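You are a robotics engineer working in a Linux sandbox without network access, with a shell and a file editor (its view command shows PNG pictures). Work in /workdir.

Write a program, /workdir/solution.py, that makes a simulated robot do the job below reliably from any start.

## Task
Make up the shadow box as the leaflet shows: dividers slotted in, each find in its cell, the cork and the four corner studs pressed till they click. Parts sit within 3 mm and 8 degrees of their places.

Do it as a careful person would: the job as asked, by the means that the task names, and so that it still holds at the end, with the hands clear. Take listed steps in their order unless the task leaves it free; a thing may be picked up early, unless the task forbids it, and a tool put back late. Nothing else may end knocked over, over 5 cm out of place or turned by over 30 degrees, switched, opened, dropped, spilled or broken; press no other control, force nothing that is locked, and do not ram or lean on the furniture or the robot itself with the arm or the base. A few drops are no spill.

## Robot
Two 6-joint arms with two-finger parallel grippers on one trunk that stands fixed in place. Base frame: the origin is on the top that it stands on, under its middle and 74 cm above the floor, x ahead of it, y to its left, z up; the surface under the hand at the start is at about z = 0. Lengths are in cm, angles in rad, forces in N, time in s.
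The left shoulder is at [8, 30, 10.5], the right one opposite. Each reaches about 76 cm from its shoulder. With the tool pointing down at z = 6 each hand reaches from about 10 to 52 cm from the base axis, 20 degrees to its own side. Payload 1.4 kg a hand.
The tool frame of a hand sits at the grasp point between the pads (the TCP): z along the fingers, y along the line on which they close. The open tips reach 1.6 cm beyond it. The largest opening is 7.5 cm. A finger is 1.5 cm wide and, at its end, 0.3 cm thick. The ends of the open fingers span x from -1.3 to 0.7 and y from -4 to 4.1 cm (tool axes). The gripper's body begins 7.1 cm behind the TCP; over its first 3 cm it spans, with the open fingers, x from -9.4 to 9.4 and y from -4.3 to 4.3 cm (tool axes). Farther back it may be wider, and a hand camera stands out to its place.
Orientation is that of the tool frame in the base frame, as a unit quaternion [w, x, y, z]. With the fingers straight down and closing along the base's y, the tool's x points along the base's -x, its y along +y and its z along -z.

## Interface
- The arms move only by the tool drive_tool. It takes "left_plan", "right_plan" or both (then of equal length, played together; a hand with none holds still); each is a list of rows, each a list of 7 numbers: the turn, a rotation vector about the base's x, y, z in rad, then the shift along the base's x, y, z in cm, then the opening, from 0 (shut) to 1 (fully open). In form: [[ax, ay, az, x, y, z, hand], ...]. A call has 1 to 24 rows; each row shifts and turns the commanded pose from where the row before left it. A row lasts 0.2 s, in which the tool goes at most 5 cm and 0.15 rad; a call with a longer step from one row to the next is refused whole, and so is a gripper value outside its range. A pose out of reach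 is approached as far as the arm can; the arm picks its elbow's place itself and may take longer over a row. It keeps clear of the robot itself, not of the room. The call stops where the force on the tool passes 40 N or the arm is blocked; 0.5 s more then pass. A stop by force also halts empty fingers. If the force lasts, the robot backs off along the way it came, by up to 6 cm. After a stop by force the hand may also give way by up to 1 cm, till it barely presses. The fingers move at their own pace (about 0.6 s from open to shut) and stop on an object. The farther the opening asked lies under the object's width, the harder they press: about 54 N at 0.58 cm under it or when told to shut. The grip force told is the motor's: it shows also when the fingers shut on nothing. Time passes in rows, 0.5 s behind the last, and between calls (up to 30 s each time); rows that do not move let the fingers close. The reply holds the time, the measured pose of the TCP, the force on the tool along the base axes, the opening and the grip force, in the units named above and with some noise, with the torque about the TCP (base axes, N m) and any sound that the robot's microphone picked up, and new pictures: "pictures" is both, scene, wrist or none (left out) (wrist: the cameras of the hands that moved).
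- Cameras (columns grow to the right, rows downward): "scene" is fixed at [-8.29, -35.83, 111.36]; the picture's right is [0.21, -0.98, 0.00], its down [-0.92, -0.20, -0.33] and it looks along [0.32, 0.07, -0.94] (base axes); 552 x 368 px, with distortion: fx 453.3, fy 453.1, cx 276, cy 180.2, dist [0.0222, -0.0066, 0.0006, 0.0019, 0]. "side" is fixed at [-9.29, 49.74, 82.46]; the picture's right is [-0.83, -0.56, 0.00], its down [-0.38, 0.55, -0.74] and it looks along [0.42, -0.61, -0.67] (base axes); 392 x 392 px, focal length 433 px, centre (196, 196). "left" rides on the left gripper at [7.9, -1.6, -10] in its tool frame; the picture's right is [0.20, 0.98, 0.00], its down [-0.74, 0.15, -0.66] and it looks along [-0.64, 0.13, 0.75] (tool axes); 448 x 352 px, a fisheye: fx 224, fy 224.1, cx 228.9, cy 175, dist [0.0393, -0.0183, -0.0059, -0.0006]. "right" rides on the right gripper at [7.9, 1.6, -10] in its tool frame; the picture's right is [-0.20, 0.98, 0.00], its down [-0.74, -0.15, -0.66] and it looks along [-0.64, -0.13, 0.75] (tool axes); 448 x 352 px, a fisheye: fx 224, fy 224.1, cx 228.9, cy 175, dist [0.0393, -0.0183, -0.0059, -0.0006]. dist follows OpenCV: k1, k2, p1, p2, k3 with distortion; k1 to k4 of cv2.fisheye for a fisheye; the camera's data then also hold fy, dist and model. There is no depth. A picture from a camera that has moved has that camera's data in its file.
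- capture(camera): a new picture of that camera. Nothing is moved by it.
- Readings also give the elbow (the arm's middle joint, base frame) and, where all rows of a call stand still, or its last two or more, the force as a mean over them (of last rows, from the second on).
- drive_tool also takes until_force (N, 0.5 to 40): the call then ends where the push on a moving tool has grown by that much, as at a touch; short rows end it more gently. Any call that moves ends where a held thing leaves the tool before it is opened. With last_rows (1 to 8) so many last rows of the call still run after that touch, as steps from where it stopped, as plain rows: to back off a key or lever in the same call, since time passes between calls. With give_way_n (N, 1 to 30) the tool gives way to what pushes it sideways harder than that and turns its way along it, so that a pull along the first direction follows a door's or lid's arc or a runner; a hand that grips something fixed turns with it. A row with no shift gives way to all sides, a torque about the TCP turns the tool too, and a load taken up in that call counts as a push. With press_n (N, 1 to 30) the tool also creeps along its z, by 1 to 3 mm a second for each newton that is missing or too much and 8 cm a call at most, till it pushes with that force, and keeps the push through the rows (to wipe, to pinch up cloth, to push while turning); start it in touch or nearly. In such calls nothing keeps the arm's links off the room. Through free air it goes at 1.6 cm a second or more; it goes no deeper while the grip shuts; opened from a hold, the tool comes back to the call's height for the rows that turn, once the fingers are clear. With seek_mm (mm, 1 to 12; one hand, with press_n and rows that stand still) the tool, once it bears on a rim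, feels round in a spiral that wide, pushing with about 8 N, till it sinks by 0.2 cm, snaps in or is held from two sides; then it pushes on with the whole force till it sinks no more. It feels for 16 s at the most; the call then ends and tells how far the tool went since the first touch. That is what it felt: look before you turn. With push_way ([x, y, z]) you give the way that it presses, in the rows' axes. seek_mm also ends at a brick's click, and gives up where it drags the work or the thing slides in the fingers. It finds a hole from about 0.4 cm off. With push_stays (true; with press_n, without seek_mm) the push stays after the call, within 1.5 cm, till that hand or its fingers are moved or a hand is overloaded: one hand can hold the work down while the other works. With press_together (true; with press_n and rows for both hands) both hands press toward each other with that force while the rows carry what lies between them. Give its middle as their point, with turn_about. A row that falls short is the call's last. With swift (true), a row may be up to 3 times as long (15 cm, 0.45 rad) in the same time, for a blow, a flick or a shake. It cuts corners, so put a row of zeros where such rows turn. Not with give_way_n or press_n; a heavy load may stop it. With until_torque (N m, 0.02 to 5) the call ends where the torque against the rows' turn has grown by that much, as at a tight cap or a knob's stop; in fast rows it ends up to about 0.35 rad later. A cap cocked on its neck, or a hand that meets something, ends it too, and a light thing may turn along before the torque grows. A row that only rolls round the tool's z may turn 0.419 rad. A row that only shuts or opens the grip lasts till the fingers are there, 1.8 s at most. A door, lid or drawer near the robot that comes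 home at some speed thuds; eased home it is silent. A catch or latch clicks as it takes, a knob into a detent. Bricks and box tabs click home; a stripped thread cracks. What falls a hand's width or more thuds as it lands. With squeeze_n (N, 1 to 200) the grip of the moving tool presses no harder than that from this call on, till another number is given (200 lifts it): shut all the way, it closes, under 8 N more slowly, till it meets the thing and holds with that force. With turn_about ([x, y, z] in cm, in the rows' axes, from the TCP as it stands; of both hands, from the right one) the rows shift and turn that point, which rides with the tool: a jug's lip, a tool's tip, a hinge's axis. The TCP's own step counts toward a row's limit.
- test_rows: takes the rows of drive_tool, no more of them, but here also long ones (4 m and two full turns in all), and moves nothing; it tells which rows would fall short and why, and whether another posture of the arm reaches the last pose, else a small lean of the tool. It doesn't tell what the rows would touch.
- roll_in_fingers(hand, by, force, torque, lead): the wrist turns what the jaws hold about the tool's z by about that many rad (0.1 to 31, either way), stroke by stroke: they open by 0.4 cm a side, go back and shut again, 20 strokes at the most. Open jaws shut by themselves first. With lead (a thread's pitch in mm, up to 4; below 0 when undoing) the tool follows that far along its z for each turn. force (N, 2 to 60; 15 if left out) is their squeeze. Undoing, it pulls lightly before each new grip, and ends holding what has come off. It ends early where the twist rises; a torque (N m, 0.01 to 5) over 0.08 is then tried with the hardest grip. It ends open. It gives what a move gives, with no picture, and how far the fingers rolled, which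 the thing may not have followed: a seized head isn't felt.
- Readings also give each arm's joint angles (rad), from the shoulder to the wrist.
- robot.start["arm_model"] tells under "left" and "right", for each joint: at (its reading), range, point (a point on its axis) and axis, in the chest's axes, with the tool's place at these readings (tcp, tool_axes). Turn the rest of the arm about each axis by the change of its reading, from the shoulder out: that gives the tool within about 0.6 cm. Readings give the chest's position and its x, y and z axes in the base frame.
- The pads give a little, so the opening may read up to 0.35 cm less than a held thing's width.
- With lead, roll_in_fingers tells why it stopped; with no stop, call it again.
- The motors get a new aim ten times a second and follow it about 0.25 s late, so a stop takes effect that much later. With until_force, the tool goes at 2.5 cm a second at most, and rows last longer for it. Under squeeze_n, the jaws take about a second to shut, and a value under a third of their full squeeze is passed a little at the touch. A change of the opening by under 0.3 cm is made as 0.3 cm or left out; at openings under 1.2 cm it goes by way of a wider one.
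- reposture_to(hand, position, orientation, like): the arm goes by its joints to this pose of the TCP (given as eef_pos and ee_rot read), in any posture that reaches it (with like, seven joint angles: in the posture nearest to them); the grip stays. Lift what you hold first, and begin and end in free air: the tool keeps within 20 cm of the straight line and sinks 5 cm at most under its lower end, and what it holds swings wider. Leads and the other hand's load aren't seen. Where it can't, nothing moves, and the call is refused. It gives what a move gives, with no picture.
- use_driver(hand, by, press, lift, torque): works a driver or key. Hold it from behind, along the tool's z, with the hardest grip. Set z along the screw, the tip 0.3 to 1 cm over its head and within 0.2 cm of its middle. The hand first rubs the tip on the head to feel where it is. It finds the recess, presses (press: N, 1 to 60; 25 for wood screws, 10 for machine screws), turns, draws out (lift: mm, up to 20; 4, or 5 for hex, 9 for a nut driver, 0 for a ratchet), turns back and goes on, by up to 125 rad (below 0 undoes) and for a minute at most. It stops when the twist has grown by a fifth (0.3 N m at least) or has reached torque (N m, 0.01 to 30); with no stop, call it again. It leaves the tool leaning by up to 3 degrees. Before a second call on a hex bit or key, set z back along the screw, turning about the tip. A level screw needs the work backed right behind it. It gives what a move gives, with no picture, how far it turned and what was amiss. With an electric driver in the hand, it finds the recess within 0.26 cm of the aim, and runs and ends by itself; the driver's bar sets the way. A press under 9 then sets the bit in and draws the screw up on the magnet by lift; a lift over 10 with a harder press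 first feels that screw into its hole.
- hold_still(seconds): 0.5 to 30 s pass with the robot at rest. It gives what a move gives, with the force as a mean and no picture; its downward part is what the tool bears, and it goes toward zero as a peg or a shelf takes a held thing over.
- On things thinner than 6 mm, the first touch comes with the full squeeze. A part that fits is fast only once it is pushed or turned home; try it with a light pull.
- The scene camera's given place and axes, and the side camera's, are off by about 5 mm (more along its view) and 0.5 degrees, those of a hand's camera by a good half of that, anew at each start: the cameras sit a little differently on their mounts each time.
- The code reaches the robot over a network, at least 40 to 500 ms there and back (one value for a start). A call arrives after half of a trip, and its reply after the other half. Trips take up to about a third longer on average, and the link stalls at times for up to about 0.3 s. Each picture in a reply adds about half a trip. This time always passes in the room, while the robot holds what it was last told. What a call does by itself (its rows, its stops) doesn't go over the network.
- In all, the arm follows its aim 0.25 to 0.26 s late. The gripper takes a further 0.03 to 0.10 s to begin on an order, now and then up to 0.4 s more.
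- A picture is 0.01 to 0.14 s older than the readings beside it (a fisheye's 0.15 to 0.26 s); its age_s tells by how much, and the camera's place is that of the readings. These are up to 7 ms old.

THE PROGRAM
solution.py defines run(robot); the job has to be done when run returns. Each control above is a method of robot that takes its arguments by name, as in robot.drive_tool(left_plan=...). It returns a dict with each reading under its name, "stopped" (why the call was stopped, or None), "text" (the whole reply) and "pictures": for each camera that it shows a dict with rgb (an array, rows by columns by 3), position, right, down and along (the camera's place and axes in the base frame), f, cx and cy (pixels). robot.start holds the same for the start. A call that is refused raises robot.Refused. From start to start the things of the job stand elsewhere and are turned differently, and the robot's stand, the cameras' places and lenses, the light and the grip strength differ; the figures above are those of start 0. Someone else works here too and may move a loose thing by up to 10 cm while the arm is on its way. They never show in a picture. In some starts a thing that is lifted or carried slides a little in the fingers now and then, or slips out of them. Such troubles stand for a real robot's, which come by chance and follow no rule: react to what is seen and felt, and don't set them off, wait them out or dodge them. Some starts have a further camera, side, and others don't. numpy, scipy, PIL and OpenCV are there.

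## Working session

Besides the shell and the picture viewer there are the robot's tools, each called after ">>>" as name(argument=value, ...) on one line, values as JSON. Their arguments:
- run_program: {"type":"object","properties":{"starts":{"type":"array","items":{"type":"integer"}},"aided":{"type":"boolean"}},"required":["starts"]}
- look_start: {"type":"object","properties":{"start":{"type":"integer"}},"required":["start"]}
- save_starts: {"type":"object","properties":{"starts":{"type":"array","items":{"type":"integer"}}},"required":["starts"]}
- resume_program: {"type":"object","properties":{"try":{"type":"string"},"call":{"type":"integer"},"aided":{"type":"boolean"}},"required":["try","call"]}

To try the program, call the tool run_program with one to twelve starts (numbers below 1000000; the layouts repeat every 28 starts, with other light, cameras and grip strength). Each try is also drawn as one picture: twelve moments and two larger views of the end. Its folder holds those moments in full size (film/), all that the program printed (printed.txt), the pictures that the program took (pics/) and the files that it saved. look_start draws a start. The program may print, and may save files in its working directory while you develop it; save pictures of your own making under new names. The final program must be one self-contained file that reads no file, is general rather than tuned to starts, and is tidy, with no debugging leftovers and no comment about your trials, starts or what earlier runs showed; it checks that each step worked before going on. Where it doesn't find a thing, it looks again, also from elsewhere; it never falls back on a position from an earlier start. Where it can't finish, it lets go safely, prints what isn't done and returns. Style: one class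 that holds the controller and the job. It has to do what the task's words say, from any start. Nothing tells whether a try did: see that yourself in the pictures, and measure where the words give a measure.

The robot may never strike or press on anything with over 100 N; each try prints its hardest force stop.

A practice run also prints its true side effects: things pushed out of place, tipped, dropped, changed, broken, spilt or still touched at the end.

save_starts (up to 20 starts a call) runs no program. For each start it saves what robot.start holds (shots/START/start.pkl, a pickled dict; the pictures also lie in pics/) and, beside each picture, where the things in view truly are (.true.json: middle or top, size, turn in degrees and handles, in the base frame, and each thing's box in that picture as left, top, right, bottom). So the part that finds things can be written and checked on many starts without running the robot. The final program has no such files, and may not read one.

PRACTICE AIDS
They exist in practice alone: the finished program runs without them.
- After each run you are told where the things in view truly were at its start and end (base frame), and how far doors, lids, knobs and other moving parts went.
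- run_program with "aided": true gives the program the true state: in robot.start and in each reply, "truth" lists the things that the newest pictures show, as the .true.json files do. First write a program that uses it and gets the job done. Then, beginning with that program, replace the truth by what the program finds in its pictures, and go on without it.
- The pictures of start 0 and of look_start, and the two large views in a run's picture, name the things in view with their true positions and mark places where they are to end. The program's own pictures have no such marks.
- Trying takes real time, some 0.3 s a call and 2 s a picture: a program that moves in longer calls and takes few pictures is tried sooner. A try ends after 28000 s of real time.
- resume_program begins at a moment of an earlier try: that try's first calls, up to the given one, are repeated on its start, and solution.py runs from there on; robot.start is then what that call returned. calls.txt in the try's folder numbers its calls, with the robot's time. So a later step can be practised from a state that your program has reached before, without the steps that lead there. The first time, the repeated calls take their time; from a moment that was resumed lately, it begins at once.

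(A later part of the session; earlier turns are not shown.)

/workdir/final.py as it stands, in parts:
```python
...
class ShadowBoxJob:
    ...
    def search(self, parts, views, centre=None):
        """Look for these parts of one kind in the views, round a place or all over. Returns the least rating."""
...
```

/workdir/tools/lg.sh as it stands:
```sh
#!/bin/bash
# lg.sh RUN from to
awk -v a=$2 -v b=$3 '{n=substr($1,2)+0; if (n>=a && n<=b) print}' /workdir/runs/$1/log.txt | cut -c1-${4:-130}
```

>>> run_program(starts=[165,179,206,207,208,209,210,211,212,213,214,215])

```text
start 165: the program ran to its end; ended at 1008 s after 483 calls; force stops 0; side effects: none; picture: runs/034_start165/film.png
truly, at the start (base frame, cm): shadow box middle [31.4, 12.4, 2.1], turned -93.0 degrees; red spool middle [34.0, -22.4, 1.4], turned -61.0 degrees; teal spool middle [44.7, -17.5, 1.4], turned -4.0 degrees; tiny bottle middle [32.6, -4.2, 1.6], turned -90.0 degrees; large cog middle [24.3, -18.1, 0.4], turned -58.0 degrees; small cog middle [45.3, 0.8, 0.4], turned 105.0 degrees; large disc bead middle [24.0, -10.8, 0.4], turned -92.0 degrees; small disc bead middle [35.6, -30.3, 0.4], turned 128.0 degrees; domino middle [18.7, 5.6, 0.5], turned 149.0 degrees; resin mask middle [11.3, 10.3, 0.5], turned -10.0 degrees; thimble middle [13.5, -9.7, 1.1], turned 145.0 degrees; long divider middle [21.5, 38.3, 1.8], turned -90.0 degrees; short divider middle [26.0, 38.3, 1.8], turned -90.0 degrees; short divider middle [30.5, 38.3, 1.8], turned -90.0 degrees; short divider middle [35.0, 38.3, 1.8], turned -90.0 degrees; cork middle [29.5, -9.1, 0.7], turned -109.0 degrees
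truly, at the end (base frame, cm): shadow box middle [31.4, 12.4, 2.1], turned -93.0 degrees; red spool middle [35.1, 21.2, 2.0], turned -3.0 degrees; teal spool middle [27.8, 3.6, 2.0], turned 53.0 degrees; tiny bottle middle [34.5, 9.3, 2.2], turned -124.0 degrees; large cog middle [34.1, 3.2, 2.6], turned -41.0 degrees; small cog middle [34.2, 3.3, 3.4], turned 50.0 degrees; large disc bead middle [28.7, 21.6, 2.6], turned -20.0 degrees; small disc bead middle [28.8, 21.5, 3.4], turned -171.0 degrees; domino middle [28.3, 15.6, 2.8], turned -93.0 degrees; resin mask middle [34.7, 15.2, 2.9], turned -94.0 degrees; thimble middle [28.2, 9.6, 2.7], turned -70.0 degrees; long divider middle [31.4, 12.5, 1.9], turned 87.0 degrees; short divider middle [31.1, 6.5, 1.9], turned 177.0 degrees; short divider middle [31.5, 12.5, 1.9], turned 177.0 degrees; short divider middle [31.8, 18.5, 1.9], turned 177.0 degrees; cork middle [34.5, 9.3, 3.9], turned -82.0 degrees
missing 0 [] unseen [] loose []

start 179: the program ran to its end; ended at 1279 s after 717 calls; force stops 0; side effects: none; picture: runs/034_start179/film.png
truly, at the start (base frame, cm): shadow box middle [27.0, -0.9, 2.1], turned -94.0 degrees; red spool middle [29.3, -45.9, 1.4], turned -128.0 degrees; teal spool middle [16.1, -21.4, 1.4], turned 142.0 degrees; tiny bottle middle [40.6, -30.3, 1.6], turned 152.0 degrees; large cog middle [24.5, -29.1, 0.4], turned -19.0 degrees; small cog middle [13.4, -7.4, 0.4], turned -55.0 degrees; large disc bead middle [45.2, 2.1, 0.4], turned -117.0 degrees; small disc bead middle [18.9, -44.5, 0.4], turned 126.0 degrees; domino middle [5.4, -7.1, 0.5], turned 117.0 degrees; resin mask middle [31.9, -37.1, 0.5], turned -49.0 degrees; thimble middle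 [16.5, -36.9, 1.1], turned -19.0 degrees; long divider middle [21.5, 28.3, 1.8], turned -90.0 degrees; short divider middle [26.0, 28.3, 1.8], turned -90.0 degrees; short divider middle [30.5, 28.3, 1.8], turned -90.0 degrees; short divider middle [35.0, 28.3, 1.8], turned -90.0 degrees; cork middle [16.8, -28.3, 0.7], turned 85.0 degrees
truly, at the end (base frame, cm): shadow box middle [34.0, -2.5, 2.1], turned -91.0 degrees; red spool middle [37.3, 6.4, 2.0], turned -27.0 degrees; teal spool middle [30.7, -11.4, 2.0], turned 154.0 degrees; tiny bottle middle [37.1, -5.6, 2.2], turned 150.0 degrees; large cog middle [36.9, -11.6, 2.6], turned 64.0 degrees; small cog middle [36.9, -11.5, 3.4], turned -90.0 degrees; large disc bead middle [31.0, 6.5, 2.6], turned -76.0 degrees; small disc bead middle [31.0, 6.6, 3.4], turned -57.0 degrees; domino middle [30.9, 0.6, 2.7], turned -92.0 degrees; resin mask middle [37.3, 0.4, 2.9], turned -91.0 degrees; thimble middle [30.8, -5.4, 2.7], turned 146.0 degrees; long divider middle [34.0, -2.5, 1.9], turned -91.0 degrees; short divider middle [34.2, 3.6, 1.9], turned -1.0 degrees; short divider middle [33.9, -8.5, 1.9], turned -1.0 degrees; short divider middle [34.0, -2.4, 1.9], turned -1.0 degrees; cork middle [37.1, -5.6, 3.9], turned 84.0 degrees
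missing 0 [] unseen [] loose []

start 206: the program ran to its end; ended at 1190 s after 644 calls; force stops 0; side effects: none; picture: runs/034_start206/film.png
truly, at the start (base frame, cm): shadow box middle [27.8, -1.0, 2.1], turned -88.0 degrees; red spool middle [25.5, -18.8, 1.4], turned 42.0 degrees; teal spool middle [11.5, -38.2, 1.4], turned 143.0 degrees; tiny bottle middle [23.4, -24.5, 1.6], turned 38.0 degrees; large cog middle [12.5, -15.6, 0.4], turned -145.0 degrees; small cog middle [27.7, -35.0, 0.4], turned -80.0 degrees; large disc bead middle [39.3, -31.0, 0.4], turned -16.0 degrees; small disc bead middle [44.3, -24.7, 0.4], turned -90.0 degrees; domino middle [35.4, -42.6, 0.5], turned 144.0 degrees; resin mask middle [16.1, -27.8, 0.5], turned -1.0 degrees; thimble middle [31.5, -23.6, 1.1], turned 122.0 degrees; long divider middle [21.5, 28.3, 1.8], turned -90.0 degrees; short divider middle [26.0, 28.3, 1.8], turned -90.0 degrees; short divider middle [30.5, 28.3, 1.8], turned -90.0 degrees; short divider middle [35.0, 28.3, 1.8], turned -90.0 degrees; cork middle [48.1, -27.6, 0.7], turned 90.0 degrees
truly, at the end (base frame, cm): shadow box middle [27.8, -1.0, 2.1], turned -88.0 degrees; red spool middle [30.5, 8.1, 2.0], turned 74.0 degrees; teal spool middle [25.0, -10.1, 2.0], turned 146.0 degrees; tiny bottle middle [31.1, -3.8, 2.2], turned 112.0 degrees; large cog middle [31.3, -9.9, 2.6], turned -112.0 degrees; small cog middle [31.4, -9.8, 3.4], turned -15.0 degrees; large disc bead middle [24.2, 7.9, 2.6], turned 32.0 degrees; small disc bead middle [24.3, 7.9, 3.4], turned -40.0 degrees; domino middle [24.5, 1.9, 2.7], turned -88.0 degrees; resin mask middle [30.8, 2.2, 2.9], turned -88.0 degrees; thimble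 middle [24.8, -4.2, 2.7], turned 110.0 degrees; long divider middle [27.8, -0.9, 1.9], turned -88.0 degrees; short divider middle [27.5, 5.1, 1.9], turned 2.0 degrees; short divider middle [27.8, -0.9, 1.9], turned 2.0 degrees; short divider middle [28.1, -6.9, 1.9], turned 3.0 degrees; cork middle [31.1, -3.8, 3.9], turned -148.0 degrees
missing 0 [] unseen [] loose []

start 207: the program ran to its end; ended at 929 s after 491 calls; force stops 0; side effects: none; picture: runs/034_start207/film.png
truly, at the start (base frame, cm): shadow box middle [27.0, -0.9, 2.1], turned -94.0 degrees; red spool middle [29.3, -45.9, 1.4], turned -128.0 degrees; teal spool middle [16.1, -21.4, 1.4], turned 142.0 degrees; tiny bottle middle [40.6, -30.3, 1.6], turned 152.0 degrees; large cog middle [24.5, -29.1, 0.4], turned -19.0 degrees; small cog middle [13.4, -7.4, 0.4], turned -55.0 degrees; large disc bead middle [45.2, 2.1, 0.4], turned -117.0 degrees; small disc bead middle [18.9, -44.5, 0.4], turned 126.0 degrees; domino middle [5.4, -7.1, 0.5], turned 117.0 degrees; resin mask middle [31.9, -37.1, 0.5], turned -49.0 degrees; thimble middle [16.5, -36.9, 1.1], turned -19.0 degrees; long divider middle [21.5, 28.3, 1.8], turned -90.0 degrees; short divider middle [26.0, 28.3, 1.8], turned -90.0 degrees; short divider middle [30.5, 28.3, 1.8], turned -90.0 degrees; short divider middle [35.0, 28.3, 1.8], turned -90.0 degrees; corner stud middle [11.8, 3.5, 0.5], turned 165.0 degrees
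truly, at the end (base frame, cm): shadow box middle [27.0, -0.9, 2.1], turned -94.0 degrees; red spool middle [30.9, 7.8, 2.0], turned -55.0 degrees; teal spool middle [23.2, -9.7, 2.0], turned 151.0 degrees; tiny bottle middle [30.0, -4.1, 2.2], turned -122.0 degrees; large cog middle [29.4, -10.2, 2.6], turned 61.0 degrees; small cog middle [29.5, -10.2, 3.4], turned -93.0 degrees; large disc bead middle [24.6, 8.2, 2.6], turned -62.0 degrees; small disc bead middle [24.5, 8.2, 3.4], turned -59.0 degrees; domino middle [24.1, 2.3, 2.7], turned 85.0 degrees; resin mask middle [30.4, 1.8, 2.9], turned -95.0 degrees; thimble middle [23.7, -3.8, 2.7], turned 67.0 degrees; long divider middle [27.0, -0.9, 1.9], turned -94.0 degrees; short divider middle [27.5, 5.1, 1.9], turned -4.0 degrees; short divider middle [27.0, -0.9, 1.9], turned -4.0 degrees; short divider middle [26.5, -6.9, 1.9], turned -4.0 degrees; cork middle [30.0, -4.1, 3.9], turned 111.0 degrees
missing 0 [] unseen [] loose []

start 208: the program ran to its end; ended at 916 s after 497 calls; force stops 0; side effects: none; picture: runs/034_start208/film.png
truly, at the start (base frame, cm): shadow box middle [26.5, -14.8, 2.1], turned -2.0 degrees; red spool middle [20.5, -37.6, 1.4], turned 53.0 degrees; teal spool middle [35.3, -29.4, 1.4], turned -77.0 degrees; tiny bottle middle [32.1, -42.4, 1.6], turned -88.0 degrees; large cog middle [20.4, -48.8, 0.4], turned -17.0 degrees; small cog middle [30.1, -28.2, 0.4], turned -63.0 degrees; large disc bead middle [10.1, -48.0, 0.4], turned 93.0 degrees; small disc bead middle [45.0, -59.0, 0.4], turned 35.0 degrees; domino middle [27.3, -35.3, 0.5], turned -112.0 degrees; resin mask middle [46.7, -45.8, 0.5], turned 132.0 degrees; thimble middle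 [14.2, -39.8, 1.1], turned -107.0 degrees; long divider middle [21.5, 8.3, 1.8], turned -90.0 degrees; short divider middle [26.0, 8.3, 1.8], turned -90.0 degrees; short divider middle [30.5, 8.3, 1.8], turned -90.0 degrees; short divider middle [35.0, 8.3, 1.8], turned -90.0 degrees; cork middle [39.4, -43.7, 0.7], turned 118.0 degrees
truly, at the end (base frame, cm): shadow box middle [26.5, -14.8, 2.1], turned -2.0 degrees; red spool middle [17.7, -11.2, 2.0], turned -148.0 degrees; teal spool middle [35.4, -18.3, 2.0], turned -82.0 degrees; tiny bottle middle [29.6, -11.8, 2.2], turned -63.0 degrees; large cog middle [35.6, -12.0, 2.6], turned 76.0 degrees; small cog middle [35.6, -12.0, 3.4], turned -37.0 degrees; large disc bead middle [17.4, -17.5, 2.6], turned -92.0 degrees; small disc bead middle [17.4, -17.6, 3.4], turned 163.0 degrees; domino middle [23.4, -17.8, 2.7], turned -2.0 degrees; resin mask middle [23.7, -11.6, 2.9], turned -2.0 degrees; thimble middle [29.4, -18.1, 2.7], turned -108.0 degrees; long divider middle [26.5, -14.8, 1.9], turned 178.0 degrees; short divider middle [20.5, -14.5, 1.9], turned -92.0 degrees; short divider middle [32.5, -15.0, 1.9], turned -92.0 degrees; short divider middle [26.5, -14.8, 1.9], turned -92.0 degrees; cork middle [29.6, -11.8, 3.9], turned -142.0 degrees
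missing 0 [] unseen [] loose []

start 209: the program ran to its end; ended at 1062 s after 550 calls; force stops 0; side effects: none; picture: runs/034_start209/film.png
truly, at the start (base frame, cm): shadow box middle [26.8, -8.5, 2.1], turned -90.0 degrees; red spool middle [15.1, -24.3, 1.4], turned -34.0 degrees; teal spool middle [35.8, -50.3, 1.4], turned 167.0 degrees; tiny bottle middle [36.7, -33.7, 1.6], turned 13.0 degrees; large cog middle [41.2, -27.2, 0.4], turned 75.0 degrees; small cog middle [42.4, -51.2, 0.4], turned 133.0 degrees; large disc bead middle [14.2, -16.1, 0.4], turned -49.0 degrees; small disc bead middle [31.5, -26.2, 0.4], turned 64.0 degrees; domino middle [38.9, -0.4, 0.5], turned 132.0 degrees; resin mask middle [31.7, -40.5, 0.5], turned 27.0 degrees; thimble middle [42.4, -33.4, 1.1], turned -137.0 degrees; long divider middle [21.5, 18.3, 1.8], turned -90.0 degrees; short divider middle [26.0, 18.3, 1.8], turned -90.0 degrees; short divider middle [30.5, 18.3, 1.8], turned -90.0 degrees; short divider middle [35.0, 18.3, 1.8], turned -90.0 degrees; cork middle [23.9, -45.7, 0.7], turned 130.0 degrees
truly, at the end (base frame, cm): shadow box middle [26.8, -8.5, 2.1], turned -90.0 degrees; red spool middle [30.0, 0.5, 2.0], turned 147.0 degrees; teal spool middle [23.6, -17.5, 2.0], turned -163.0 degrees; tiny bottle middle [30.0, -11.5, 2.2], turned 103.0 degrees; large cog middle [29.8, -17.5, 2.6], turned 104.0 degrees; small cog middle [29.9, -17.5, 3.4], turned 126.0 degrees; large disc bead middle [23.7, 0.6, 2.6], turned -64.0 degrees; small disc bead middle [23.7, 0.6, 3.4], turned 109.0 degrees; domino middle [23.6, -5.4, 2.7], turned 90.0 degrees; resin mask middle [29.9, -5.5, 2.9], turned -91.0 degrees;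 thimble middle [23.7, -11.5, 2.7], turned -137.0 degrees; long divider middle [26.8, -8.4, 1.9], turned -90.0 degrees; short divider middle [26.8, -2.4, 1.9], turned 0.0 degrees; short divider middle [26.8, -8.5, 1.9], turned 0.0 degrees; short divider middle [26.7, -14.4, 1.9], turned 180.0 degrees; cork middle [30.0, -11.5, 3.9], turned -141.0 degrees
missing 0 [] unseen [] loose []

start 210: the program ran to its end; ended at 979 s after 581 calls; force stops 0; side effects: none; picture: runs/034_start210/film.png
truly, at the start (base frame, cm): shadow box middle [29.6, -9.7, 2.1], turned -95.0 degrees; red spool middle [40.3, -47.5, 1.4], turned -173.0 degrees; teal spool middle [11.0, -41.1, 1.4], turned -116.0 degrees; tiny bottle middle [35.6, -42.0, 1.6], turned -34.0 degrees; large cog middle [29.1, -44.1, 0.4], turned -140.0 degrees; small cog middle [16.9, -19.8, 0.4], turned -88.0 degrees; large disc bead middle [40.9, -41.2, 0.4], turned -88.0 degrees; small disc bead middle [40.1, -28.2, 0.4], turned 114.0 degrees; domino middle [9.1, -5.2, 0.5], turned -49.0 degrees; resin mask middle [7.8, -16.3, 0.5], turned 67.0 degrees; thimble middle [29.9, -50.3, 1.1], turned -51.0 degrees; long divider middle [23.3, 18.3, 1.8], turned -88.0 degrees; short divider middle [26.0, 18.3, 1.8], turned -90.0 degrees; short divider middle [30.5, 18.3, 1.8], turned -90.0 degrees; short divider middle [35.0, 18.3, 1.8], turned -90.0 degrees; cork middle [15.4, -41.2, 0.7], turned -152.0 degrees
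truly, at the end (base frame, cm): shadow box middle [29.6, -9.7, 2.1], turned -94.0 degrees; red spool middle [33.5, -1.0, 2.0], turned -149.0 degrees; teal spool middle [25.8, -18.5, 2.0], turned -110.0 degrees; tiny bottle middle [32.6, -13.0, 2.2], turned 78.0 degrees; large cog middle [32.0, -18.9, 2.6], turned -42.0 degrees; small cog middle [32.0, -19.0, 3.4], turned -165.0 degrees; large disc bead middle [27.2, -0.5, 2.6], turned 10.0 degrees; small disc bead middle [27.2, -0.5, 3.4], turned 108.0 degrees; domino middle [26.7, -6.5, 2.7], turned 86.0 degrees; resin mask middle [32.9, -7.0, 2.9], turned -95.0 degrees; thimble middle [26.2, -12.5, 2.7], turned -10.0 degrees; long divider middle [29.6, -9.7, 1.9], turned -94.0 degrees; short divider middle [30.0, -3.7, 1.9], turned -4.0 degrees; short divider middle [29.2, -15.7, 1.9], turned 176.0 degrees; short divider middle [29.6, -9.7, 1.9], turned -4.0 degrees; cork middle [32.6, -13.0, 3.9], turned -7.0 degrees
missing 0 [] unseen [] loose []

start 211: the program ran to its end; ended at 1059 s after 518 calls; force stops 0; side effects: none; picture: runs/034_start211/film.png
truly, at the start (base frame, cm): shadow box middle [30.5, 20.6, 2.1], turned -81.0 degrees; red spool middle [14.7, 3.6, 1.4], turned -27.0 degrees; teal spool middle [8.2, 4.2, 1.4], turned 140.0 degrees; tiny bottle middle [43.6, 14.5, 1.6], turned -103.0 degrees; large cog middle [22.1, -12.7, 0.4], turned 149.0 degrees; small cog middle [42.3, 1.2, 0.4], turned -119.0 degrees; large disc bead middle [12.9, -7.5, 0.4], turned -167.0 degrees; small disc bead middle [34.8, -19.3, 0.4], turned -15.0 degrees; domino middle [19.9, -20.4, 0.5], turned 19.0 degrees; resin mask middle [34.2, -3.0, 0.5], turned 138.0 degrees; thimble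 middle [17.4, 12.5, 1.1], turned -62.0 degrees; long divider middle [21.5, 48.3, 1.8], turned -90.0 degrees; short divider middle [26.0, 48.3, 1.8], turned -90.0 degrees; short divider middle [30.5, 48.3, 1.8], turned -90.0 degrees; short divider middle [35.0, 48.3, 1.8], turned -90.0 degrees; cork middle [3.8, -14.5, 0.7], turned 96.0 degrees
truly, at the end (base frame, cm): shadow box middle [30.5, 20.6, 2.1], turned -81.0 degrees; red spool middle [32.2, 30.0, 2.0], turned 59.0 degrees; teal spool middle [28.7, 11.2, 2.0], turned 167.0 degrees; tiny bottle middle [34.0, 18.1, 2.2], turned -136.0 degrees; large cog middle [34.9, 12.2, 2.6], turned 177.0 degrees; small cog middle [35.0, 12.2, 3.4], turned -155.0 degrees; large disc bead middle [26.1, 28.9, 2.6], turned -79.0 degrees; small disc bead middle [26.0, 29.0, 3.4], turned 84.0 degrees; domino middle [26.7, 23.0, 2.8], turned 99.0 degrees; resin mask middle [33.1, 24.0, 2.9], turned -81.0 degrees; thimble middle [27.9, 17.1, 2.7], turned 9.0 degrees; long divider middle [30.5, 20.6, 1.9], turned 99.0 degrees; short divider middle [31.4, 14.7, 1.9], turned -171.0 degrees; short divider middle [30.5, 20.6, 1.9], turned -171.0 degrees; short divider middle [29.6, 26.5, 1.9], turned -171.0 degrees; cork middle [34.0, 18.1, 3.9], turned -72.0 degrees
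missing 0 [] unseen [] loose []

start 212: the program ran to its end; ended at 869 s after 481 calls; force stops 0; side effects: none; picture: runs/034_start212/film.png
truly, at the start (base frame, cm): shadow box middle [27.4, -3.5, 2.1], turned -86.0 degrees; red spool middle [20.1, -35.6, 1.4], turned 170.0 degrees; teal spool middle [33.1, -50.1, 1.4], turned -118.0 degrees; tiny bottle middle [41.1, -39.9, 1.6], turned 134.0 degrees; large cog middle [30.1, -36.0, 0.4], turned -31.0 degrees; small cog middle [36.2, -27.9, 0.4], turned -10.0 degrees; large disc bead middle [31.2, -29.3, 0.4], turned 50.0 degrees; small disc bead middle [33.2, -42.6, 0.4], turned -150.0 degrees; domino middle [10.3, -2.1, 0.5], turned 43.0 degrees; resin mask middle [40.0, -19.6, 0.5], turned -35.0 degrees; thimble middle [43.5, -6.6, 1.1], turned -117.0 degrees; long divider middle [21.5, 28.3, 1.8], turned -90.0 degrees; short divider middle [26.0, 28.3, 1.8], turned -90.0 degrees; short divider middle [30.5, 28.3, 1.8], turned -90.0 degrees; short divider middle [35.0, 28.3, 1.8], turned -90.0 degrees; cork middle [40.2, -12.0, 0.7], turned -134.0 degrees
truly, at the end (base frame, cm): shadow box middle [27.4, -3.5, 2.1], turned -86.0 degrees; red spool middle [29.8, 5.7, 2.0], turned -154.0 degrees; teal spool middle [24.9, -12.7, 2.0], turned -83.0 degrees; tiny bottle middle [30.8, -6.3, 2.2], turned -116.0 degrees; large cog middle [31.2, -12.3, 2.6], turned 44.0 degrees; small cog middle [31.2, -12.2, 3.4], turned 24.0 degrees; large disc bead middle [23.6, 5.2, 2.6], turned 143.0 degrees; small disc bead middle [23.6, 5.2, 3.4], turned -85.0 degrees; domino middle [24.0, -0.7, 2.7], turned 95.0 degrees; resin mask middle [30.3, -0.3, 2.9], turned -86.0 degrees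; thimble middle [24.4, -6.8, 2.7], turned -22.0 degrees; long divider middle [27.4, -3.5, 1.9], turned -86.0 degrees; short divider middle [27.0, 2.5, 1.9], turned 4.0 degrees; short divider middle [27.4, -3.4, 1.9], turned 4.0 degrees; short divider middle [27.8, -9.4, 1.9], turned -176.0 degrees; cork middle [30.8, -6.3, 3.9], turned -129.0 degrees
missing 0 [] unseen [] loose []

start 213: the program ran to its end; ended at 1109 s after 588 calls; force stops 0; side effects: none; picture: runs/034_start213/film.png
truly, at the start (base frame, cm): shadow box middle [30.7, -2.4, 2.1], turned -97.0 degrees; red spool middle [29.5, -38.9, 1.4], turned -84.0 degrees; teal spool middle [18.8, 3.7, 1.4], turned -37.0 degrees; tiny bottle middle [26.0, 14.4, 1.6], turned -35.0 degrees; large cog middle [14.5, -42.3, 0.4], turned -114.0 degrees; small cog middle [44.0, 15.3, 0.4], turned 66.0 degrees; large disc bead middle [42.3, -43.5, 0.4], turned -175.0 degrees; small disc bead middle [43.5, -11.6, 0.4], turned 125.0 degrees; domino middle [25.1, -23.4, 0.5], turned -29.0 degrees; resin mask middle [36.7, -24.1, 0.5], turned -146.0 degrees; thimble middle [13.7, -23.9, 1.1], turned -17.0 degrees; long divider middle [21.5, 28.3, 1.8], turned -90.0 degrees; short divider middle [26.0, 28.3, 1.8], turned -90.0 degrees; short divider middle [30.5, 28.3, 1.8], turned -90.0 degrees; short divider middle [35.0, 28.3, 1.8], turned -90.0 degrees; cork middle [21.7, -30.5, 0.7], turned -63.0 degrees
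truly, at the end (base frame, cm): shadow box middle [30.7, -2.3, 2.1], turned -97.0 degrees; red spool middle [35.0, 6.2, 2.0], turned -5.0 degrees; teal spool middle [26.6, -10.9, 2.0], turned -121.0 degrees; tiny bottle middle [33.5, -5.7, 2.2], turned 16.0 degrees; large cog middle [32.8, -11.7, 2.6], turned -71.0 degrees; small cog middle [32.8, -11.6, 3.4], turned 12.0 degrees; large disc bead middle [28.7, 6.9, 2.6], turned -126.0 degrees; small disc bead middle [28.7, 6.9, 3.4], turned -169.0 degrees; domino middle [28.0, 1.0, 2.7], turned -97.0 degrees; resin mask middle [34.2, 0.3, 2.9], turned -97.0 degrees; thimble middle [27.3, -5.0, 2.7], turned -11.0 degrees; long divider middle [30.8, -2.3, 1.9], turned -97.0 degrees; short divider middle [31.5, 3.6, 1.9], turned -7.0 degrees; short divider middle [30.7, -2.3, 1.9], turned -7.0 degrees; short divider middle [30.1, -8.3, 1.9], turned -7.0 degrees; cork middle [33.5, -5.7, 3.9], turned 2.0 degrees
missing 0 [] unseen [] loose []

start 214: the program ran to its end; ended at 1138 s after 582 calls; force stops 0; side effects: none; picture: runs/034_start214/film.png
truly, at the start (base frame, cm): shadow box middle [28.0, -10.0, 2.1], turned -90.0 degrees; red spool middle [48.0, -43.5, 1.4], turned 32.0 degrees; teal spool middle [39.1, -50.4, 1.4], turned 72.0 degrees; tiny bottle middle [34.6, -46.2, 1.6], turned 77.0 degrees; large cog middle [12.7, -21.4, 0.4], turned -113.0 degrees; small cog middle [39.7, -0.9, 0.4], turned 127.0 degrees; large disc bead middle [24.3, -36.8, 0.4], turned -141.0 degrees; small disc bead middle [38.8, -23.3, 0.4], turned 105.0 degrees; domino middle [4.4, -44.1, 0.5], turned 82.0 degrees; resin mask middle [18.2, -51.4, 0.5], turned 51.0 degrees; thimble middle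 [24.9, -27.0, 1.1], turned 83.0 degrees; long divider middle [21.5, 18.3, 1.8], turned -90.0 degrees; short divider middle [26.0, 18.3, 1.8], turned -90.0 degrees; short divider middle [30.5, 18.3, 1.8], turned -90.0 degrees; short divider middle [35.0, 18.3, 1.8], turned -90.0 degrees; cork middle [42.4, -5.2, 0.7], turned 153.0 degrees
truly, at the end (base frame, cm): shadow box middle [28.0, -10.0, 2.1], turned -90.0 degrees; red spool middle [31.1, -1.0, 2.0], turned 99.0 degrees; teal spool middle [24.8, -19.0, 2.0], turned 72.0 degrees; tiny bottle middle [31.1, -12.9, 2.2], turned -159.0 degrees; large cog middle [31.1, -19.0, 2.6], turned -37.0 degrees; small cog middle [31.1, -19.0, 3.4], turned -134.0 degrees; large disc bead middle [24.9, -1.0, 2.6], turned -39.0 degrees; small disc bead middle [24.9, -1.0, 3.4], turned 132.0 degrees; domino middle [24.9, -7.0, 2.7], turned 90.0 degrees; resin mask middle [31.1, -7.0, 2.9], turned -90.0 degrees; thimble middle [24.9, -13.0, 2.7], turned 68.0 degrees; long divider middle [28.0, -10.0, 1.9], turned -90.0 degrees; short divider middle [28.0, -4.0, 1.9], turned 0.0 degrees; short divider middle [28.0, -10.0, 1.9], turned 0.0 degrees; short divider middle [28.0, -16.0, 1.9], turned 0.0 degrees; cork middle [31.1, -12.9, 3.9], turned -134.0 degrees
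missing 0 [] unseen [] loose []

start 215: the program ran to its end; ended at 874 s after 496 calls; force stops 0; side effects: none; picture: runs/034_start215/film.png
truly, at the start (base frame, cm): shadow box middle [28.0, 10.0, 2.1], turned -90.0 degrees; red spool middle [3.0, -17.3, 1.4], turned -137.0 degrees; teal spool middle [11.5, -1.8, 1.4], turned -105.0 degrees; tiny bottle middle [19.9, -7.6, 1.6], turned -174.0 degrees; large cog middle [34.2, -10.0, 0.4], turned -65.0 degrees; small cog middle [8.1, 13.0, 0.4], turned -171.0 degrees; large disc bead middle [42.2, -1.3, 0.4], turned -83.0 degrees; small disc bead middle [49.8, -18.1, 0.4], turned -139.0 degrees; domino middle [47.3, -23.9, 0.5], turned 74.0 degrees; resin mask middle [31.5, -18.2, 0.5], turned 106.0 degrees; thimble middle [14.0, 15.0, 1.1], turned -10.0 degrees; long divider middle [21.5, 38.3, 1.8], turned -90.0 degrees; short divider middle [26.0, 38.3, 1.8], turned -90.0 degrees; short divider middle [30.5, 38.3, 1.8], turned -90.0 degrees; short divider middle [35.0, 38.3, 1.8], turned -90.0 degrees; cork middle [23.8, -9.9, 0.7], turned -90.0 degrees
truly, at the end (base frame, cm): shadow box middle [28.0, 10.0, 2.1], turned -90.0 degrees; red spool middle [31.2, 19.0, 2.0], turned 59.0 degrees; teal spool middle [24.9, 1.0, 2.0], turned -106.0 degrees; tiny bottle middle [31.1, 7.0, 2.2], turned 126.0 degrees; large cog middle [31.1, 0.9, 2.6], turned -38.0 degrees; small cog middle [31.2, 1.1, 3.4], turned 164.0 degrees; large disc bead middle [24.8, 19.1, 2.6], turned -39.0 degrees; small disc bead middle [24.8, 18.9, 3.4], turned -95.0 degrees; domino middle [24.9, 13.0, 2.7], turned 90.0 degrees; resin mask middle [31.2, 13.0, 2.9], turned -90.0 degrees; thimble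 middle [24.8, 7.1, 2.7], turned 20.0 degrees; long divider middle [28.0, 10.0, 1.9], turned 90.0 degrees; short divider middle [28.0, 4.0, 1.9], turned 180.0 degrees; short divider middle [28.0, 10.0, 1.9], turned -180.0 degrees; short divider middle [28.0, 16.0, 1.9], turned -180.0 degrees; cork middle [31.1, 7.0, 3.9], turned -134.0 degrees
missing 0 [] unseen [] loose []
```

```bash
cd /workdir; for r in 034_start165 034_start211; do n=$(grep -n "PLAN domino" runs/$r/log.txt | tail -1 | cut -d: -f1); sed -n "$((n+8)),$((n+30))p" runs/$r/log.txt | cut -c1-130 | awk '/PLAN/{exit} {print}'; echo; done; n=$(grep -n "SHOVE" runs/034_start165/log.txt | head -1 | cut -d: -f1); sed -n "$((n-3)),$((n+18))p" runs/034_start165/log.txt | cut -c1-130; grep -A12 "SHOVE" runs/034_start206/log.txt | grep -E "SHOVE|shove|measure|PLAN|table " | cut -c1-120
```

```text
#351 t742  held merit 0.86 [-0.10 0.00 -0.00] [10 -0 0]  
#351 t742 pick True
#353 t748  box share 0.91 n 297 [0.03 0.01 -0.01] [-1 -2 -0]
#353 t748  held merit 0.86 [0.00 -0.00 -0.00] [3 -0 0]  
#354 t750  settle True n 1 err [0.09 -0.06 0.03] miss [-0.08 0.07 0.70] -4
#355 t750  box share 0.88 n 266 [-0.02 0.00 -0.03] [-1 1 -1]
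#355 t750  held merit 0.88 [-0.01 0.00 -0.00] [4 1 -2]  miss [-0.08 0.10 0.71] -5
#356 t753  settle True n 1 err [-0.05 0.08 -0.07] miss [0.05 -0.07 0.45] 7
#357 t755  glide lower_to  err [-0.09 0.00 0.59] F [1 -1 6] miss [0.08 0.01 0.14] 1
#358 t760  WIGGLE insert miss [0.08 0.00 0.13] -7
#359 t762  glide work_in 3 err [-0.10 -0.03 0.55] F [2 0 8] miss [0.10 0.04 0.10] -11
#360 t762  glide ease  err [-0.09 -0.04 0.07] F [1 -1 2] miss [0.20 0.10 0.17] -11
#361 t762  box share 0.89 n 250 [0.12 -0.09 -0.01] [-1 -0 -4]
#361 t762  held merit 0.98 [-0.00 -0.00 -0.00] [3 1 -2]  miss [0.12 -0.03 0.17] -10
#361 t762 insert True miss [0.12 -0.03 0.17] -10
#362 t764  glide ease  err [-0.02 0.01 0.01] F [-0 -0 1] 
#364 t768  glide rise  err [-0.13 0.01 -0.42] F [1 1 -1] 
#364 t768  box share 0.91 n 308 [0.00 -0.05 -0.01] [-1 3 -3]
#364 t768 SEATED domino rating 0.98 share 0.98 n 96 [-0.01 -0.10 -0.00] [-33 2 -13]

#371 t766  held merit 0.74 [-0.19 0.01 0.06] [-14 1 4]  
#371 t766 pick True
#373 t771  box share 0.92 n 298 [-0.13 0.04 0.03] [-1 -2 2]
#373 t771  held merit 0.80 [-0.02 0.03 -0.00] [-12 1 -5]  
#374 t774  settle True n 1 err [0.05 -0.07 0.29] miss [-0.04 0.09 0.96] 1
#375 t774  box share 0.88 n 252 [-0.01 -0.05 0.00] [0 -2 -0]
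#375 t774  held merit 0.83 [-0.00 0.00 0.00] [-2 -0 -5]  miss [-0.10 0.05 0.99] -2
#376 t777  settle True n 1 err [-0.01 -0.07 -0.01] miss [0.02 0.07 0.51] -2
#377 t779  glide lower_to  err [-0.01 -0.04 0.50] F [-1 -0 7] miss [0.01 0.03 0.06] -3
#378 t780  glide work_in 3 err [-0.03 -0.04 0.47] F [-0 -0 10] miss [0.04 0.03 0.02] -3
#379 t781  glide ease  err [0.04 0.01 0.05] F [-1 1 -1] miss [-0.01 0.03 0.07] -3
#380 t781  box share 0.86 n 227 [0.00 -0.01 0.02] [-0 1 0]
#380 t781  held merit 0.86 [-0.00 -0.00 0.00] [0 -0 1]  miss [-0.00 0.02 0.04] -3
#380 t781 insert True miss [-0.00 0.02 0.04] -3
#381 t783  glide ease  err [0.07 -0.04 0.00] F [3 0 0] 
#383 t786  glide rise  err [-0.09 0.17 -0.51] F [-0 0 -0] 
#383 t786  box share 0.90 n 286 [0.05 0.02 0.01] [-0 -0 -2]
#383 t786 SEATED domino rating 0.98 share 0.98 n 95 [0.02 -0.07 0.01] [-49 -1 -11]

#314 t581 SHOVE
#320 t599  measure large cog 0.46 [0.02 -1.66 -0.14 -0.16]
#320 t599   shove -> False 
#320 t599 PLAN large cog right lean 10  cost 1.9 w3.4/5.3 lead 0 gap 3.1 from [13 -15] to [32 -10] 
#325 t612  measure large cog 0.84 [0.03 -0.65 0.05 -0.01]
#327 t615  glide feel_table  err [-0.09 0.00 0.52] F [0 -2 10] 
#327 t615  table -0.03
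#418 t764 SHOVE
#421 t773  measure domino 0.97 [0.35 0.22 -0.21 -0.01]
#423 t777  glide feel_table  err [-0.05 -0.02 0.39] F [-2 1 4] 
#423 t777  table -0.16
#424 t778  glide shove  err [-0.15 0.03 -0.15] F [-1 1 -1] 
#425 t781  glide shove  err [0.73 -0.32 0.34] F [1 -1 1] 
#426 t782  glide shove  err [0.16 0.00 -0.14] F [0 0 0] 
#427 t784   shove -> True 
#427 t784 PLAN domino right lean 0  cost 1.5 w2.2/4.2 lead 0 gap 14.5 from [30 -40] to [25 2] 
#429 t787  measure domino 0.29 [-1.90 0.20 -0.04 0.11]
#451 t829 SHOVE
#454 t836  measure mask 0.88 [-0.29 -0.52 -0.06 0.00]
#456 t840  glide feel_table  err [-0.06 0.04 0.55] F [-0 -2 7] 
#456 t840  table 0.0
#457 t842  glide shove  err [-0.07 0.09 -0.21] F [1 -1 -2] 
#458 t845  glide shove  err [0.04 0.25 0.19] F [1 -1 0] 
#459 t846  glide shove  err [-0.09 0.35 0.10] F [-1 2 0] 
#460 t847   shove -> True 
#460 t847 PLAN mask right lean 20  cost 6.9 w4.5/6.5 lead 3 gap 1.9 from [13 -23] to [13 -4] relay
#462 t852  measure mask 0.91 [0.99 0.14 0.02 -0.17]
#494 t908 SHOVE
#497 t915  measure corner stud 1.00 [-0.32 -0.48 -0.05 0.00]
#497 t915  measure corner stud 0.87 [-0.26 -0.41 -0.07 -0.00]
#499 t919  glide feel_table  err [-0.00 0.03 0.35] F [-1 1 3] 
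#499 t919  table -0.2
#500 t920  glide shove  err [-0.03 0.00 -0.24] F [-1 -0 -0] 
#501 t923  glide shove  err [0.04 -0.16 -0.13] F [-1 -1 1] 
#502 t924  glide shove  err [0.11 0.55 -0.20] F [1 2 0] 
#503 t926   shove -> True 
#503 t926 PLAN corner stud left lean 10  cost 1.6 w1.2/3.2 lead 0 gap 1.9 from [8 13] to [21 11] 
#508 t943  measure corner stud 0.97 [-0.35 -0.51 0.09 0.00]sed: invalid option -- '3'
Usage: sed [OPTION]... {script-only-if-no-other-script} [input-file]...

  -n, --quiet, --silent
                 suppress automatic printing of pattern space
      --debug
                 annotate program execution
  -e script, --expression=script
                 add the script to the commands to be executed
  -f script-file, --file=script-file
                 add the contents of script-file to the commands to be executed
  --follow-symlinks
                 follow symlinks when processing in place
  -i[SUFFIX], --in-place[=SUFFIX]
                 edit files in place (makes backup if SUFFIX supplied)
  -l N, --line-length=N
                 specify the desired line-wrap length for the 'l' command
  --posix
                 disable all GNU extensions.
  -E, -r, --regexp-extended
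                 use extended regular expressions in the script
                 (for portability use POSIX -E).
  -s, --separate
                 consider files as separate rather than as a single,
                 continuous long stream.
      --sandbox
                 operate in sandbox mode (disable e/r/w commands).
  -u, --unbuffered
                 load minimal amounts of data from the input files and flush
                 the output buffers more often
  -z, --null-data
                 separate lines by NUL characters
      --help     display this help and exit
      --version  output version information and exit

If no -e, --expression, -f, or --file option is given, then the first
non-option argument is taken as the sed script to interpret.  All
remaining arguments are names of input files; if no input files are
specified, then the standard input is read.

GNU sed home page: <https://www.gnu.org/software/sed/>.
General help using GNU software: <https://www.gnu.org/gethelp/>.
```

```bash
cd /workdir; cat > /tmp/w/t23.py <<'E'
import glob,re,sys
name=sys.argv[1]
for f in sorted(glob.glob('/workdir/runs/03[1-9]_*/log.txt')):
    L=open(f).read().split('\n'); on=False; out=[]
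    for l in L:
        if 'PLAN' in l: 
            if ('PLAN '+name) in l: on=True; out=[l.split('PLAN '+name)[1][:15]]
            elif on and 'SEATED' in ' '.join(out): break
        if not on: continue
        if ' table ' in l: out.append('tab '+l.split()[-1])
        m=re.search(r'close True.*\[(.*)\]',l)
        if m: out.append('close '+m[1])
        m=re.search(r'#(\d+).*held merit ([\d. ]+) \[(\S+) \S+ (\S+)\]',l)
        if m and not any(o.startswith('held') for o in out): out.append('held #%s %s x %s z %s'%m.groups())
        if 'WIGGLE' in l: out.append('W')
        m=re.search(r'insert True miss (\[.*\])',l)
        if m: out.append(m[1])
        m=re.search(r'SEATED '+name+r'.*(\[.*\] \[.*\])',l)
        if m: out.append('SEATED '+m[1])
    print(f.split('/')[-2][-3:],' '.join(out))
E
python /tmp/w/t23.py domino
```

```text
143  left lean 0  c tab 0.36 close -0.00 -0.05 0.12 held #346 0.87 x 0.06 z -0.00 [-0.07 -0.05 0.07] SEATED [-0.05 0.06 0.02] [19 1 3]
148  right lean 0   tab 0.17 close 0.00 0.10 0.20 held #387 0.84 x -0.01 z -0.00 [-0.03 -0.01 0.14] SEATED [-0.03 0.01 0.00] [15 3 1]
150  right lean 0   tab -0.1 close 0.00 0.02 0.26 held #352 0.88 x 0.06 z 0.00 W [-0.04 0.04 0.20] SEATED [0.04 0.04 0.01] [11 1 -11]
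151  left lean 10   tab 0.44 close 0.00 0.04 0.06 held #351 0.92 x -0.01 z -0.00 [-0.02 -0.04 -0.01] SEATED [-0.04 -0.00 -0.00] [11 -0 -0]
152  right lean 20  tab 0.07 close -0.00 -0.17 0.07 held #407 0.91 x 0.02 z 0.00 W [0.04 0.02 0.03] SEATED [0.04 -0.05 -0.01] [-1 2 -2]
153  right lean 10  tab -0.05 close 0.00 0.05 -0.04 held #336 0.78 x -0.03 z 0.00 [-0.10 0.05 -0.00] SEATED [0.06 0.06 0.01] [15 -4 -3]
154  right lean 20  tab 0.13 close -0.00 -0.11 0.03 held #353 0.88 x 0.01 z 0.00 [0.03 0.02 0.09] SEATED [0.02 -0.03 -0.00] [3 4 -6]
155  left lean 20   tab 0.61 close 0.00 0.17 -0.13 held #351 0.70 0.86 x 0.00 z -0.29 W W W [-0.04 0.00 0.05] SEATED [-0.00 0.04 0.02] [10 -3 -16]
156  left lean 10   tab 0.13 close -0.00 -0.05 0.12 held #346 0.90 x -0.08 z -0.02 [-0.02 0.01 0.06] SEATED [-0.01 -0.02 0.00] [11 3 3]
157  right lean 0   tab -0.09 close -0.00 -0.04 0.08 held #385 0.93 x -0.01 z -0.00 [-0.02 -0.00 0.00] SEATED [-0.01 -0.02 -0.00] [3 5 3]
160  right lean 0   tab 0.23 close 0.00 0.05 0.08 held #389 0.86 x -0.03 z -0.00 [0.02 0.02 0.08] SEATED [0.00 -0.01 -0.01] [2 3 -0]
167  right lean 0   tab -0.02 close 0.00 0.04 0.11 held #336 0.91 x -0.00 z -0.00 [-0.05 0.02 -0.02] SEATED [-0.00 -0.03 0.01] [7 -3 4]
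158  right lean 0   tab -0.32 close -0.00 -0.03 0.25 held #385 0.80 x 0.02 z -0.00 [-0.05 0.07 0.16] SEATED [0.04 -0.03 0.01] [6 1 -4]
159  right lean 10  tab -0.21 close -0.00 -0.01 0.08 held #379 0.81 x -0.07 z 0.01 [-0.08 0.01 -0.01] SEATED [0.00 -0.02 0.00] [4 8 -1]
161  left lean 0  c tab 0.27 close 0.00 0.08 0.13 held #360 0.95 x -0.04 z -0.00 [-0.04 -0.02 0.08] SEATED [0.06 0.04 0.01] [10 -1 -4]
162  right lean 10  tab -0.13 close -0.00 -0.06 0.21 held #381 0.77 x -0.01 z -0.00 [-0.09 0.04 0.09] SEATED [0.04 -0.02 0.00] [7 -4 -3]
168  right lean 30  tab -0.11 close 0.00 0.11 0.07 held #334 0.77 x -0.12 z 0.06 W [-0.11 -0.01 0.11] SEATED [-0.03 0.03 0.02] [5 4 -0]
169  right lean 0   tab -0.2 close -0.00 -0.07 0.26 held #491 0.90 x -0.07 z -0.00 W [0.04 -0.01 0.21] SEATED [-0.01 0.04 0.01] [14 3 -3]
170  right lean 20  tab 0.2 close -0.00 -0.01 0.03 held #341 0.72 x -0.07 z 0.02 [-0.15 0.03 0.26] SEATED [0.01 -0.02 0.02] [12 -4 8]
172  right lean 0   tab 0.11 close 0.00 0.04 0.11 held #365 0.89 x -0.02 z -0.00 [-0.02 -0.01 0.06] SEATED [0.05 -0.01 0.01] [-16 4 -4]
173  right lean 10  tab -0.34 close 0.00 0.02 0.04 held #355 0.78 x 0.04 z -0.01 [-0.10 0.02 0.03] SEATED [-0.01 -0.02 0.01] [-8 4 1]
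174  left lean 10   tab 0.06 close 0.00 0.09 0.32 held #351 0.77 x -0.05 z 0.00 W [-0.05 -0.05 0.22] SEATED [0.06 0.01 0.00] [12 -1 -4]
175  right lean 10  tab 0.04 close 0.00 0.11 0.01 held #492 0.94 x 0.04 z 0.00 [-0.05 -0.01 -0.03] SEATED [-0.02 0.03 -0.01] [8 6 -1]
177  right lean 0   tab -0.55 close -0.00 -0.07 0.25 held #370 0.94 x 0.02 z -0.00 [-0.07 0.05 0.15] SEATED [0.05 0.03 0.01] [4 4 -2]
163  right lean 0   tab -0.04 close -0.00 -0.12 0.12 held #320 0.85 x 0.02 z -0.00 [-0.02 0.05 0.07] SEATED [-0.01 0.01 0.00] [6 6 3]
164  right lean 20  tab 0.1 close -0.00 -0.02 0.21 held #375 0.86 x -0.10 z 0.03 W W [-0.11 0.10 0.19] SEATED [-0.03 0.01 0.01] [-11 4 -14]
165  left lean 0  c tab 0.05 close 0.00 0.05 0.15 held #370 0.88 x -0.08 z -0.00 [-0.04 -0.02 0.06] SEATED [0.01 0.03 -0.01] [7 -7 -2]
166  left lean 10   tab -0.33 close -0.00 -0.09 0.22 held #347 0.89 x -0.09 z 0.01 W [0.01 -0.01 0.16] SEATED [-0.03 0.02 0.01] [11 -6 -7]
178  right lean 10  tab -0.21 close -0.00 -0.02 0.18 held #457 0.82 x -0.14 z 0.02 [-0.06 0.05 0.08] SEATED [0.04 0.03 -0.01] [4 -0 1]
179 
181  right lean 10  tab -0.07 close -0.00 -0.04 0.27 held #472 0.84 x 0.07 z -0.01 W [-0.04 0.05 0.24] SEATED [-0.02 -0.00 0.02] [12 -2 -5]
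182  right lean 20  tab 0.12 close -0.00 -0.03 0.13 held #340 0.78 x -0.00 z -0.00 W [0.03 -0.00 0.18] SEATED [-0.01 -0.02 -0.01] [-3 1 -8]
188  right lean 0   tab 0.28 close 0.00 0.07 0.05 held #394 0.85 x -0.01 z -0.00 W [0.08 -0.02 0.17] SEATED [-0.02 0.03 -0.00] [15 4 2]
195  right lean 10  tab 0.03 close 0.00 0.15 0.15 held #324 0.95 x -0.01 z -0.01 [0.01 0.07 0.08] SEATED [-0.02 0.02 0.00] [8 -1 -11]
203  right lean 0   tab -0.01 close 0.00 0.02 0.15 held #327 0.95 x -0.03 z -0.00 [-0.02 0.05 0.08] SEATED [0.03 0.03 0.00] [6 3 0]
205  right lean 0   tab -0.55 close -0.00 -0.04 -0.02 held #354 0.92 x -0.03 z -0.00 [0.04 0.04 0.08] SEATED [-0.04 0.01 0.01] [8 -7 -6]
165  left lean 0  c tab 0.04 close 0.00 0.11 0.16 held #351 0.86 x -0.10 z -0.00 W [0.12 -0.03 0.17] SEATED [-0.01 -0.10 -0.00] [-33 2 -13]
179  left lean 20   tab 0.51 close 0.00 0.07 0.27 held #531 0.85 0.92 x -0.13 z -0.15 W [-0.05 0.01 0.31] SEATED [0.00 -0.02 0.01] [6 2 -18]
206  right lean 0   tab -0.19 close 0.00 0.04 0.30 held #438 0.90 x 0.03 z -0.00 W [-0.02 -0.06 0.28] SEATED [0.03 0.03 0.00] [14 5 0] tab 0.0
207  left lean 10   tab 0.35 close 0.00 0.06 0.17 held #351 0.95 x -0.00 z -0.00 [-0.03 -0.03 0.12] SEATED [-0.03 0.04 0.00] [6 -3 -4]
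208  right lean 0   tab -0.07 close 0.00 0.05 0.15 held #330 0.90 x 0.00 z -0.00 [-0.02 0.05 0.03] SEATED [0.04 -0.03 -0.00] [4 2 -5]
209  right lean 10  tab -0.03 close -0.00 -0.19 0.23 held #384 0.84 x -0.03 z 0.00 W [-0.04 0.02 0.23] SEATED [-0.04 0.02 0.01] [11 -4 -3]
210  left lean 30   tab 0.14 close 0.00 0.14 0.28 held #331 0.81 x -0.08 z 0.05 W [-0.10 0.07 0.21] SEATED [0.04 0.03 0.03] [8 7 1]
211  left lean 20   tab 0.55 close -0.00 -0.07 0.05 held #371 0.74 x -0.19 z 0.06 [-0.00 0.02 0.04] SEATED [0.02 -0.07 0.01] [-49 -1 -11]
212  left lean 10   tab 0.15 close -0.00 -0.02 0.22 held #336 0.82 x 0.04 z 0.01 [-0.00 -0.10 0.13] SEATED [-0.03 -0.01 0.01] [12 1 5]
213  right lean 0   tab -0.06 close -0.00 -0.10 0.00 held #413 0.92 x 0.01 z -0.00 [-0.08 -0.02 -0.02] SEATED [-0.03 0.04 -0.00] [5 3 1]
214  right lean 0   tab -0.32 close -0.00 -0.10 0.12 held #389 0.89 x -0.05 z -0.00 [-0.08 0.01 0.04] SEATED [-0.01 0.03 -0.00] [3 3 -5]
215  right lean 10  tab -0.07 close -0.00 -0.01 0.25 held #355 0.90 x -0.03 z 0.00 W [-0.08 0.02 0.17] SEATED [-0.04 0.03 -0.00] [2 -2 -3]
```

```bash
cd /workdir; NOBOX=1 python tools/show.py 034_start211 5 45 3 371 375 380 && cp v/a.png v/b.png; NOBOX=1 BARE=1 python tools/show.py 034_start211 5 45 3 371 375 380 && cp v/a.png v/c.png; NOBOX=1 python tools/show.py 034_start211 5 45 3 383 383 383; python - <<'E'
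import cv2,numpy as np
a,b,c=[cv2.imread(f'/workdir/v/{n}.png') for n in 'abc']
cv2.imwrite('/workdir/v/a.png',np.vstack([b,c,a]))
E
tools/lg.sh 034_start211 360 372
```

```text
#360 t745  glide work_in 3 err [0.03 0.04 -0.11] F [1 -1 5] miss [-0.03 -0.04 -0.08] -3
#360 t745 insert True miss [-0.03 -0.04 -0.08] -3
#361 t746  glide ease  err [-0.03 -0.01 0.01] F [-2 0 3] 
#363 t749  glide rise  err [-0.27 0.05 -0.31] F [-0 -1 0] 
#363 t749  box share 0.90 n 298 [0.05 -0.05 0.07] [-2 -5 -3]
#363 t749 SEATED thimble rating 0.74 share 0.74 n 32 [0.00 0.04 -0.00] [2 -15 0]
#363 t749 PLAN domino left lean 20  cost 2.0 w2.2/4.2 lead 0 gap 4.0 from [22 -19] to [27 24] 
#365 t754  measure domino 0.91 [0.34 -0.62 0.46 0.01]
#366 t756  settle True n 1 err [-0.00 0.07 -0.46] 
#367 t758  glide feel_table  err [-0.03 0.10 1.10] F [1 -4 6] 
#367 t758  table 0.55
#369 t762  settle True n 2 err [-0.00 0.01 -0.07] 
#370 t765  close True 2.11 22.6 [-0.00 -0.07 0.05]
#371 t766  glide rise  err [0.10 0.14 0.15] F [-1 3 -1] 
#371 t766  held merit 0.74 [-0.19 0.01 0.06] [-14 1 4]  
#371 t766 pick True
```

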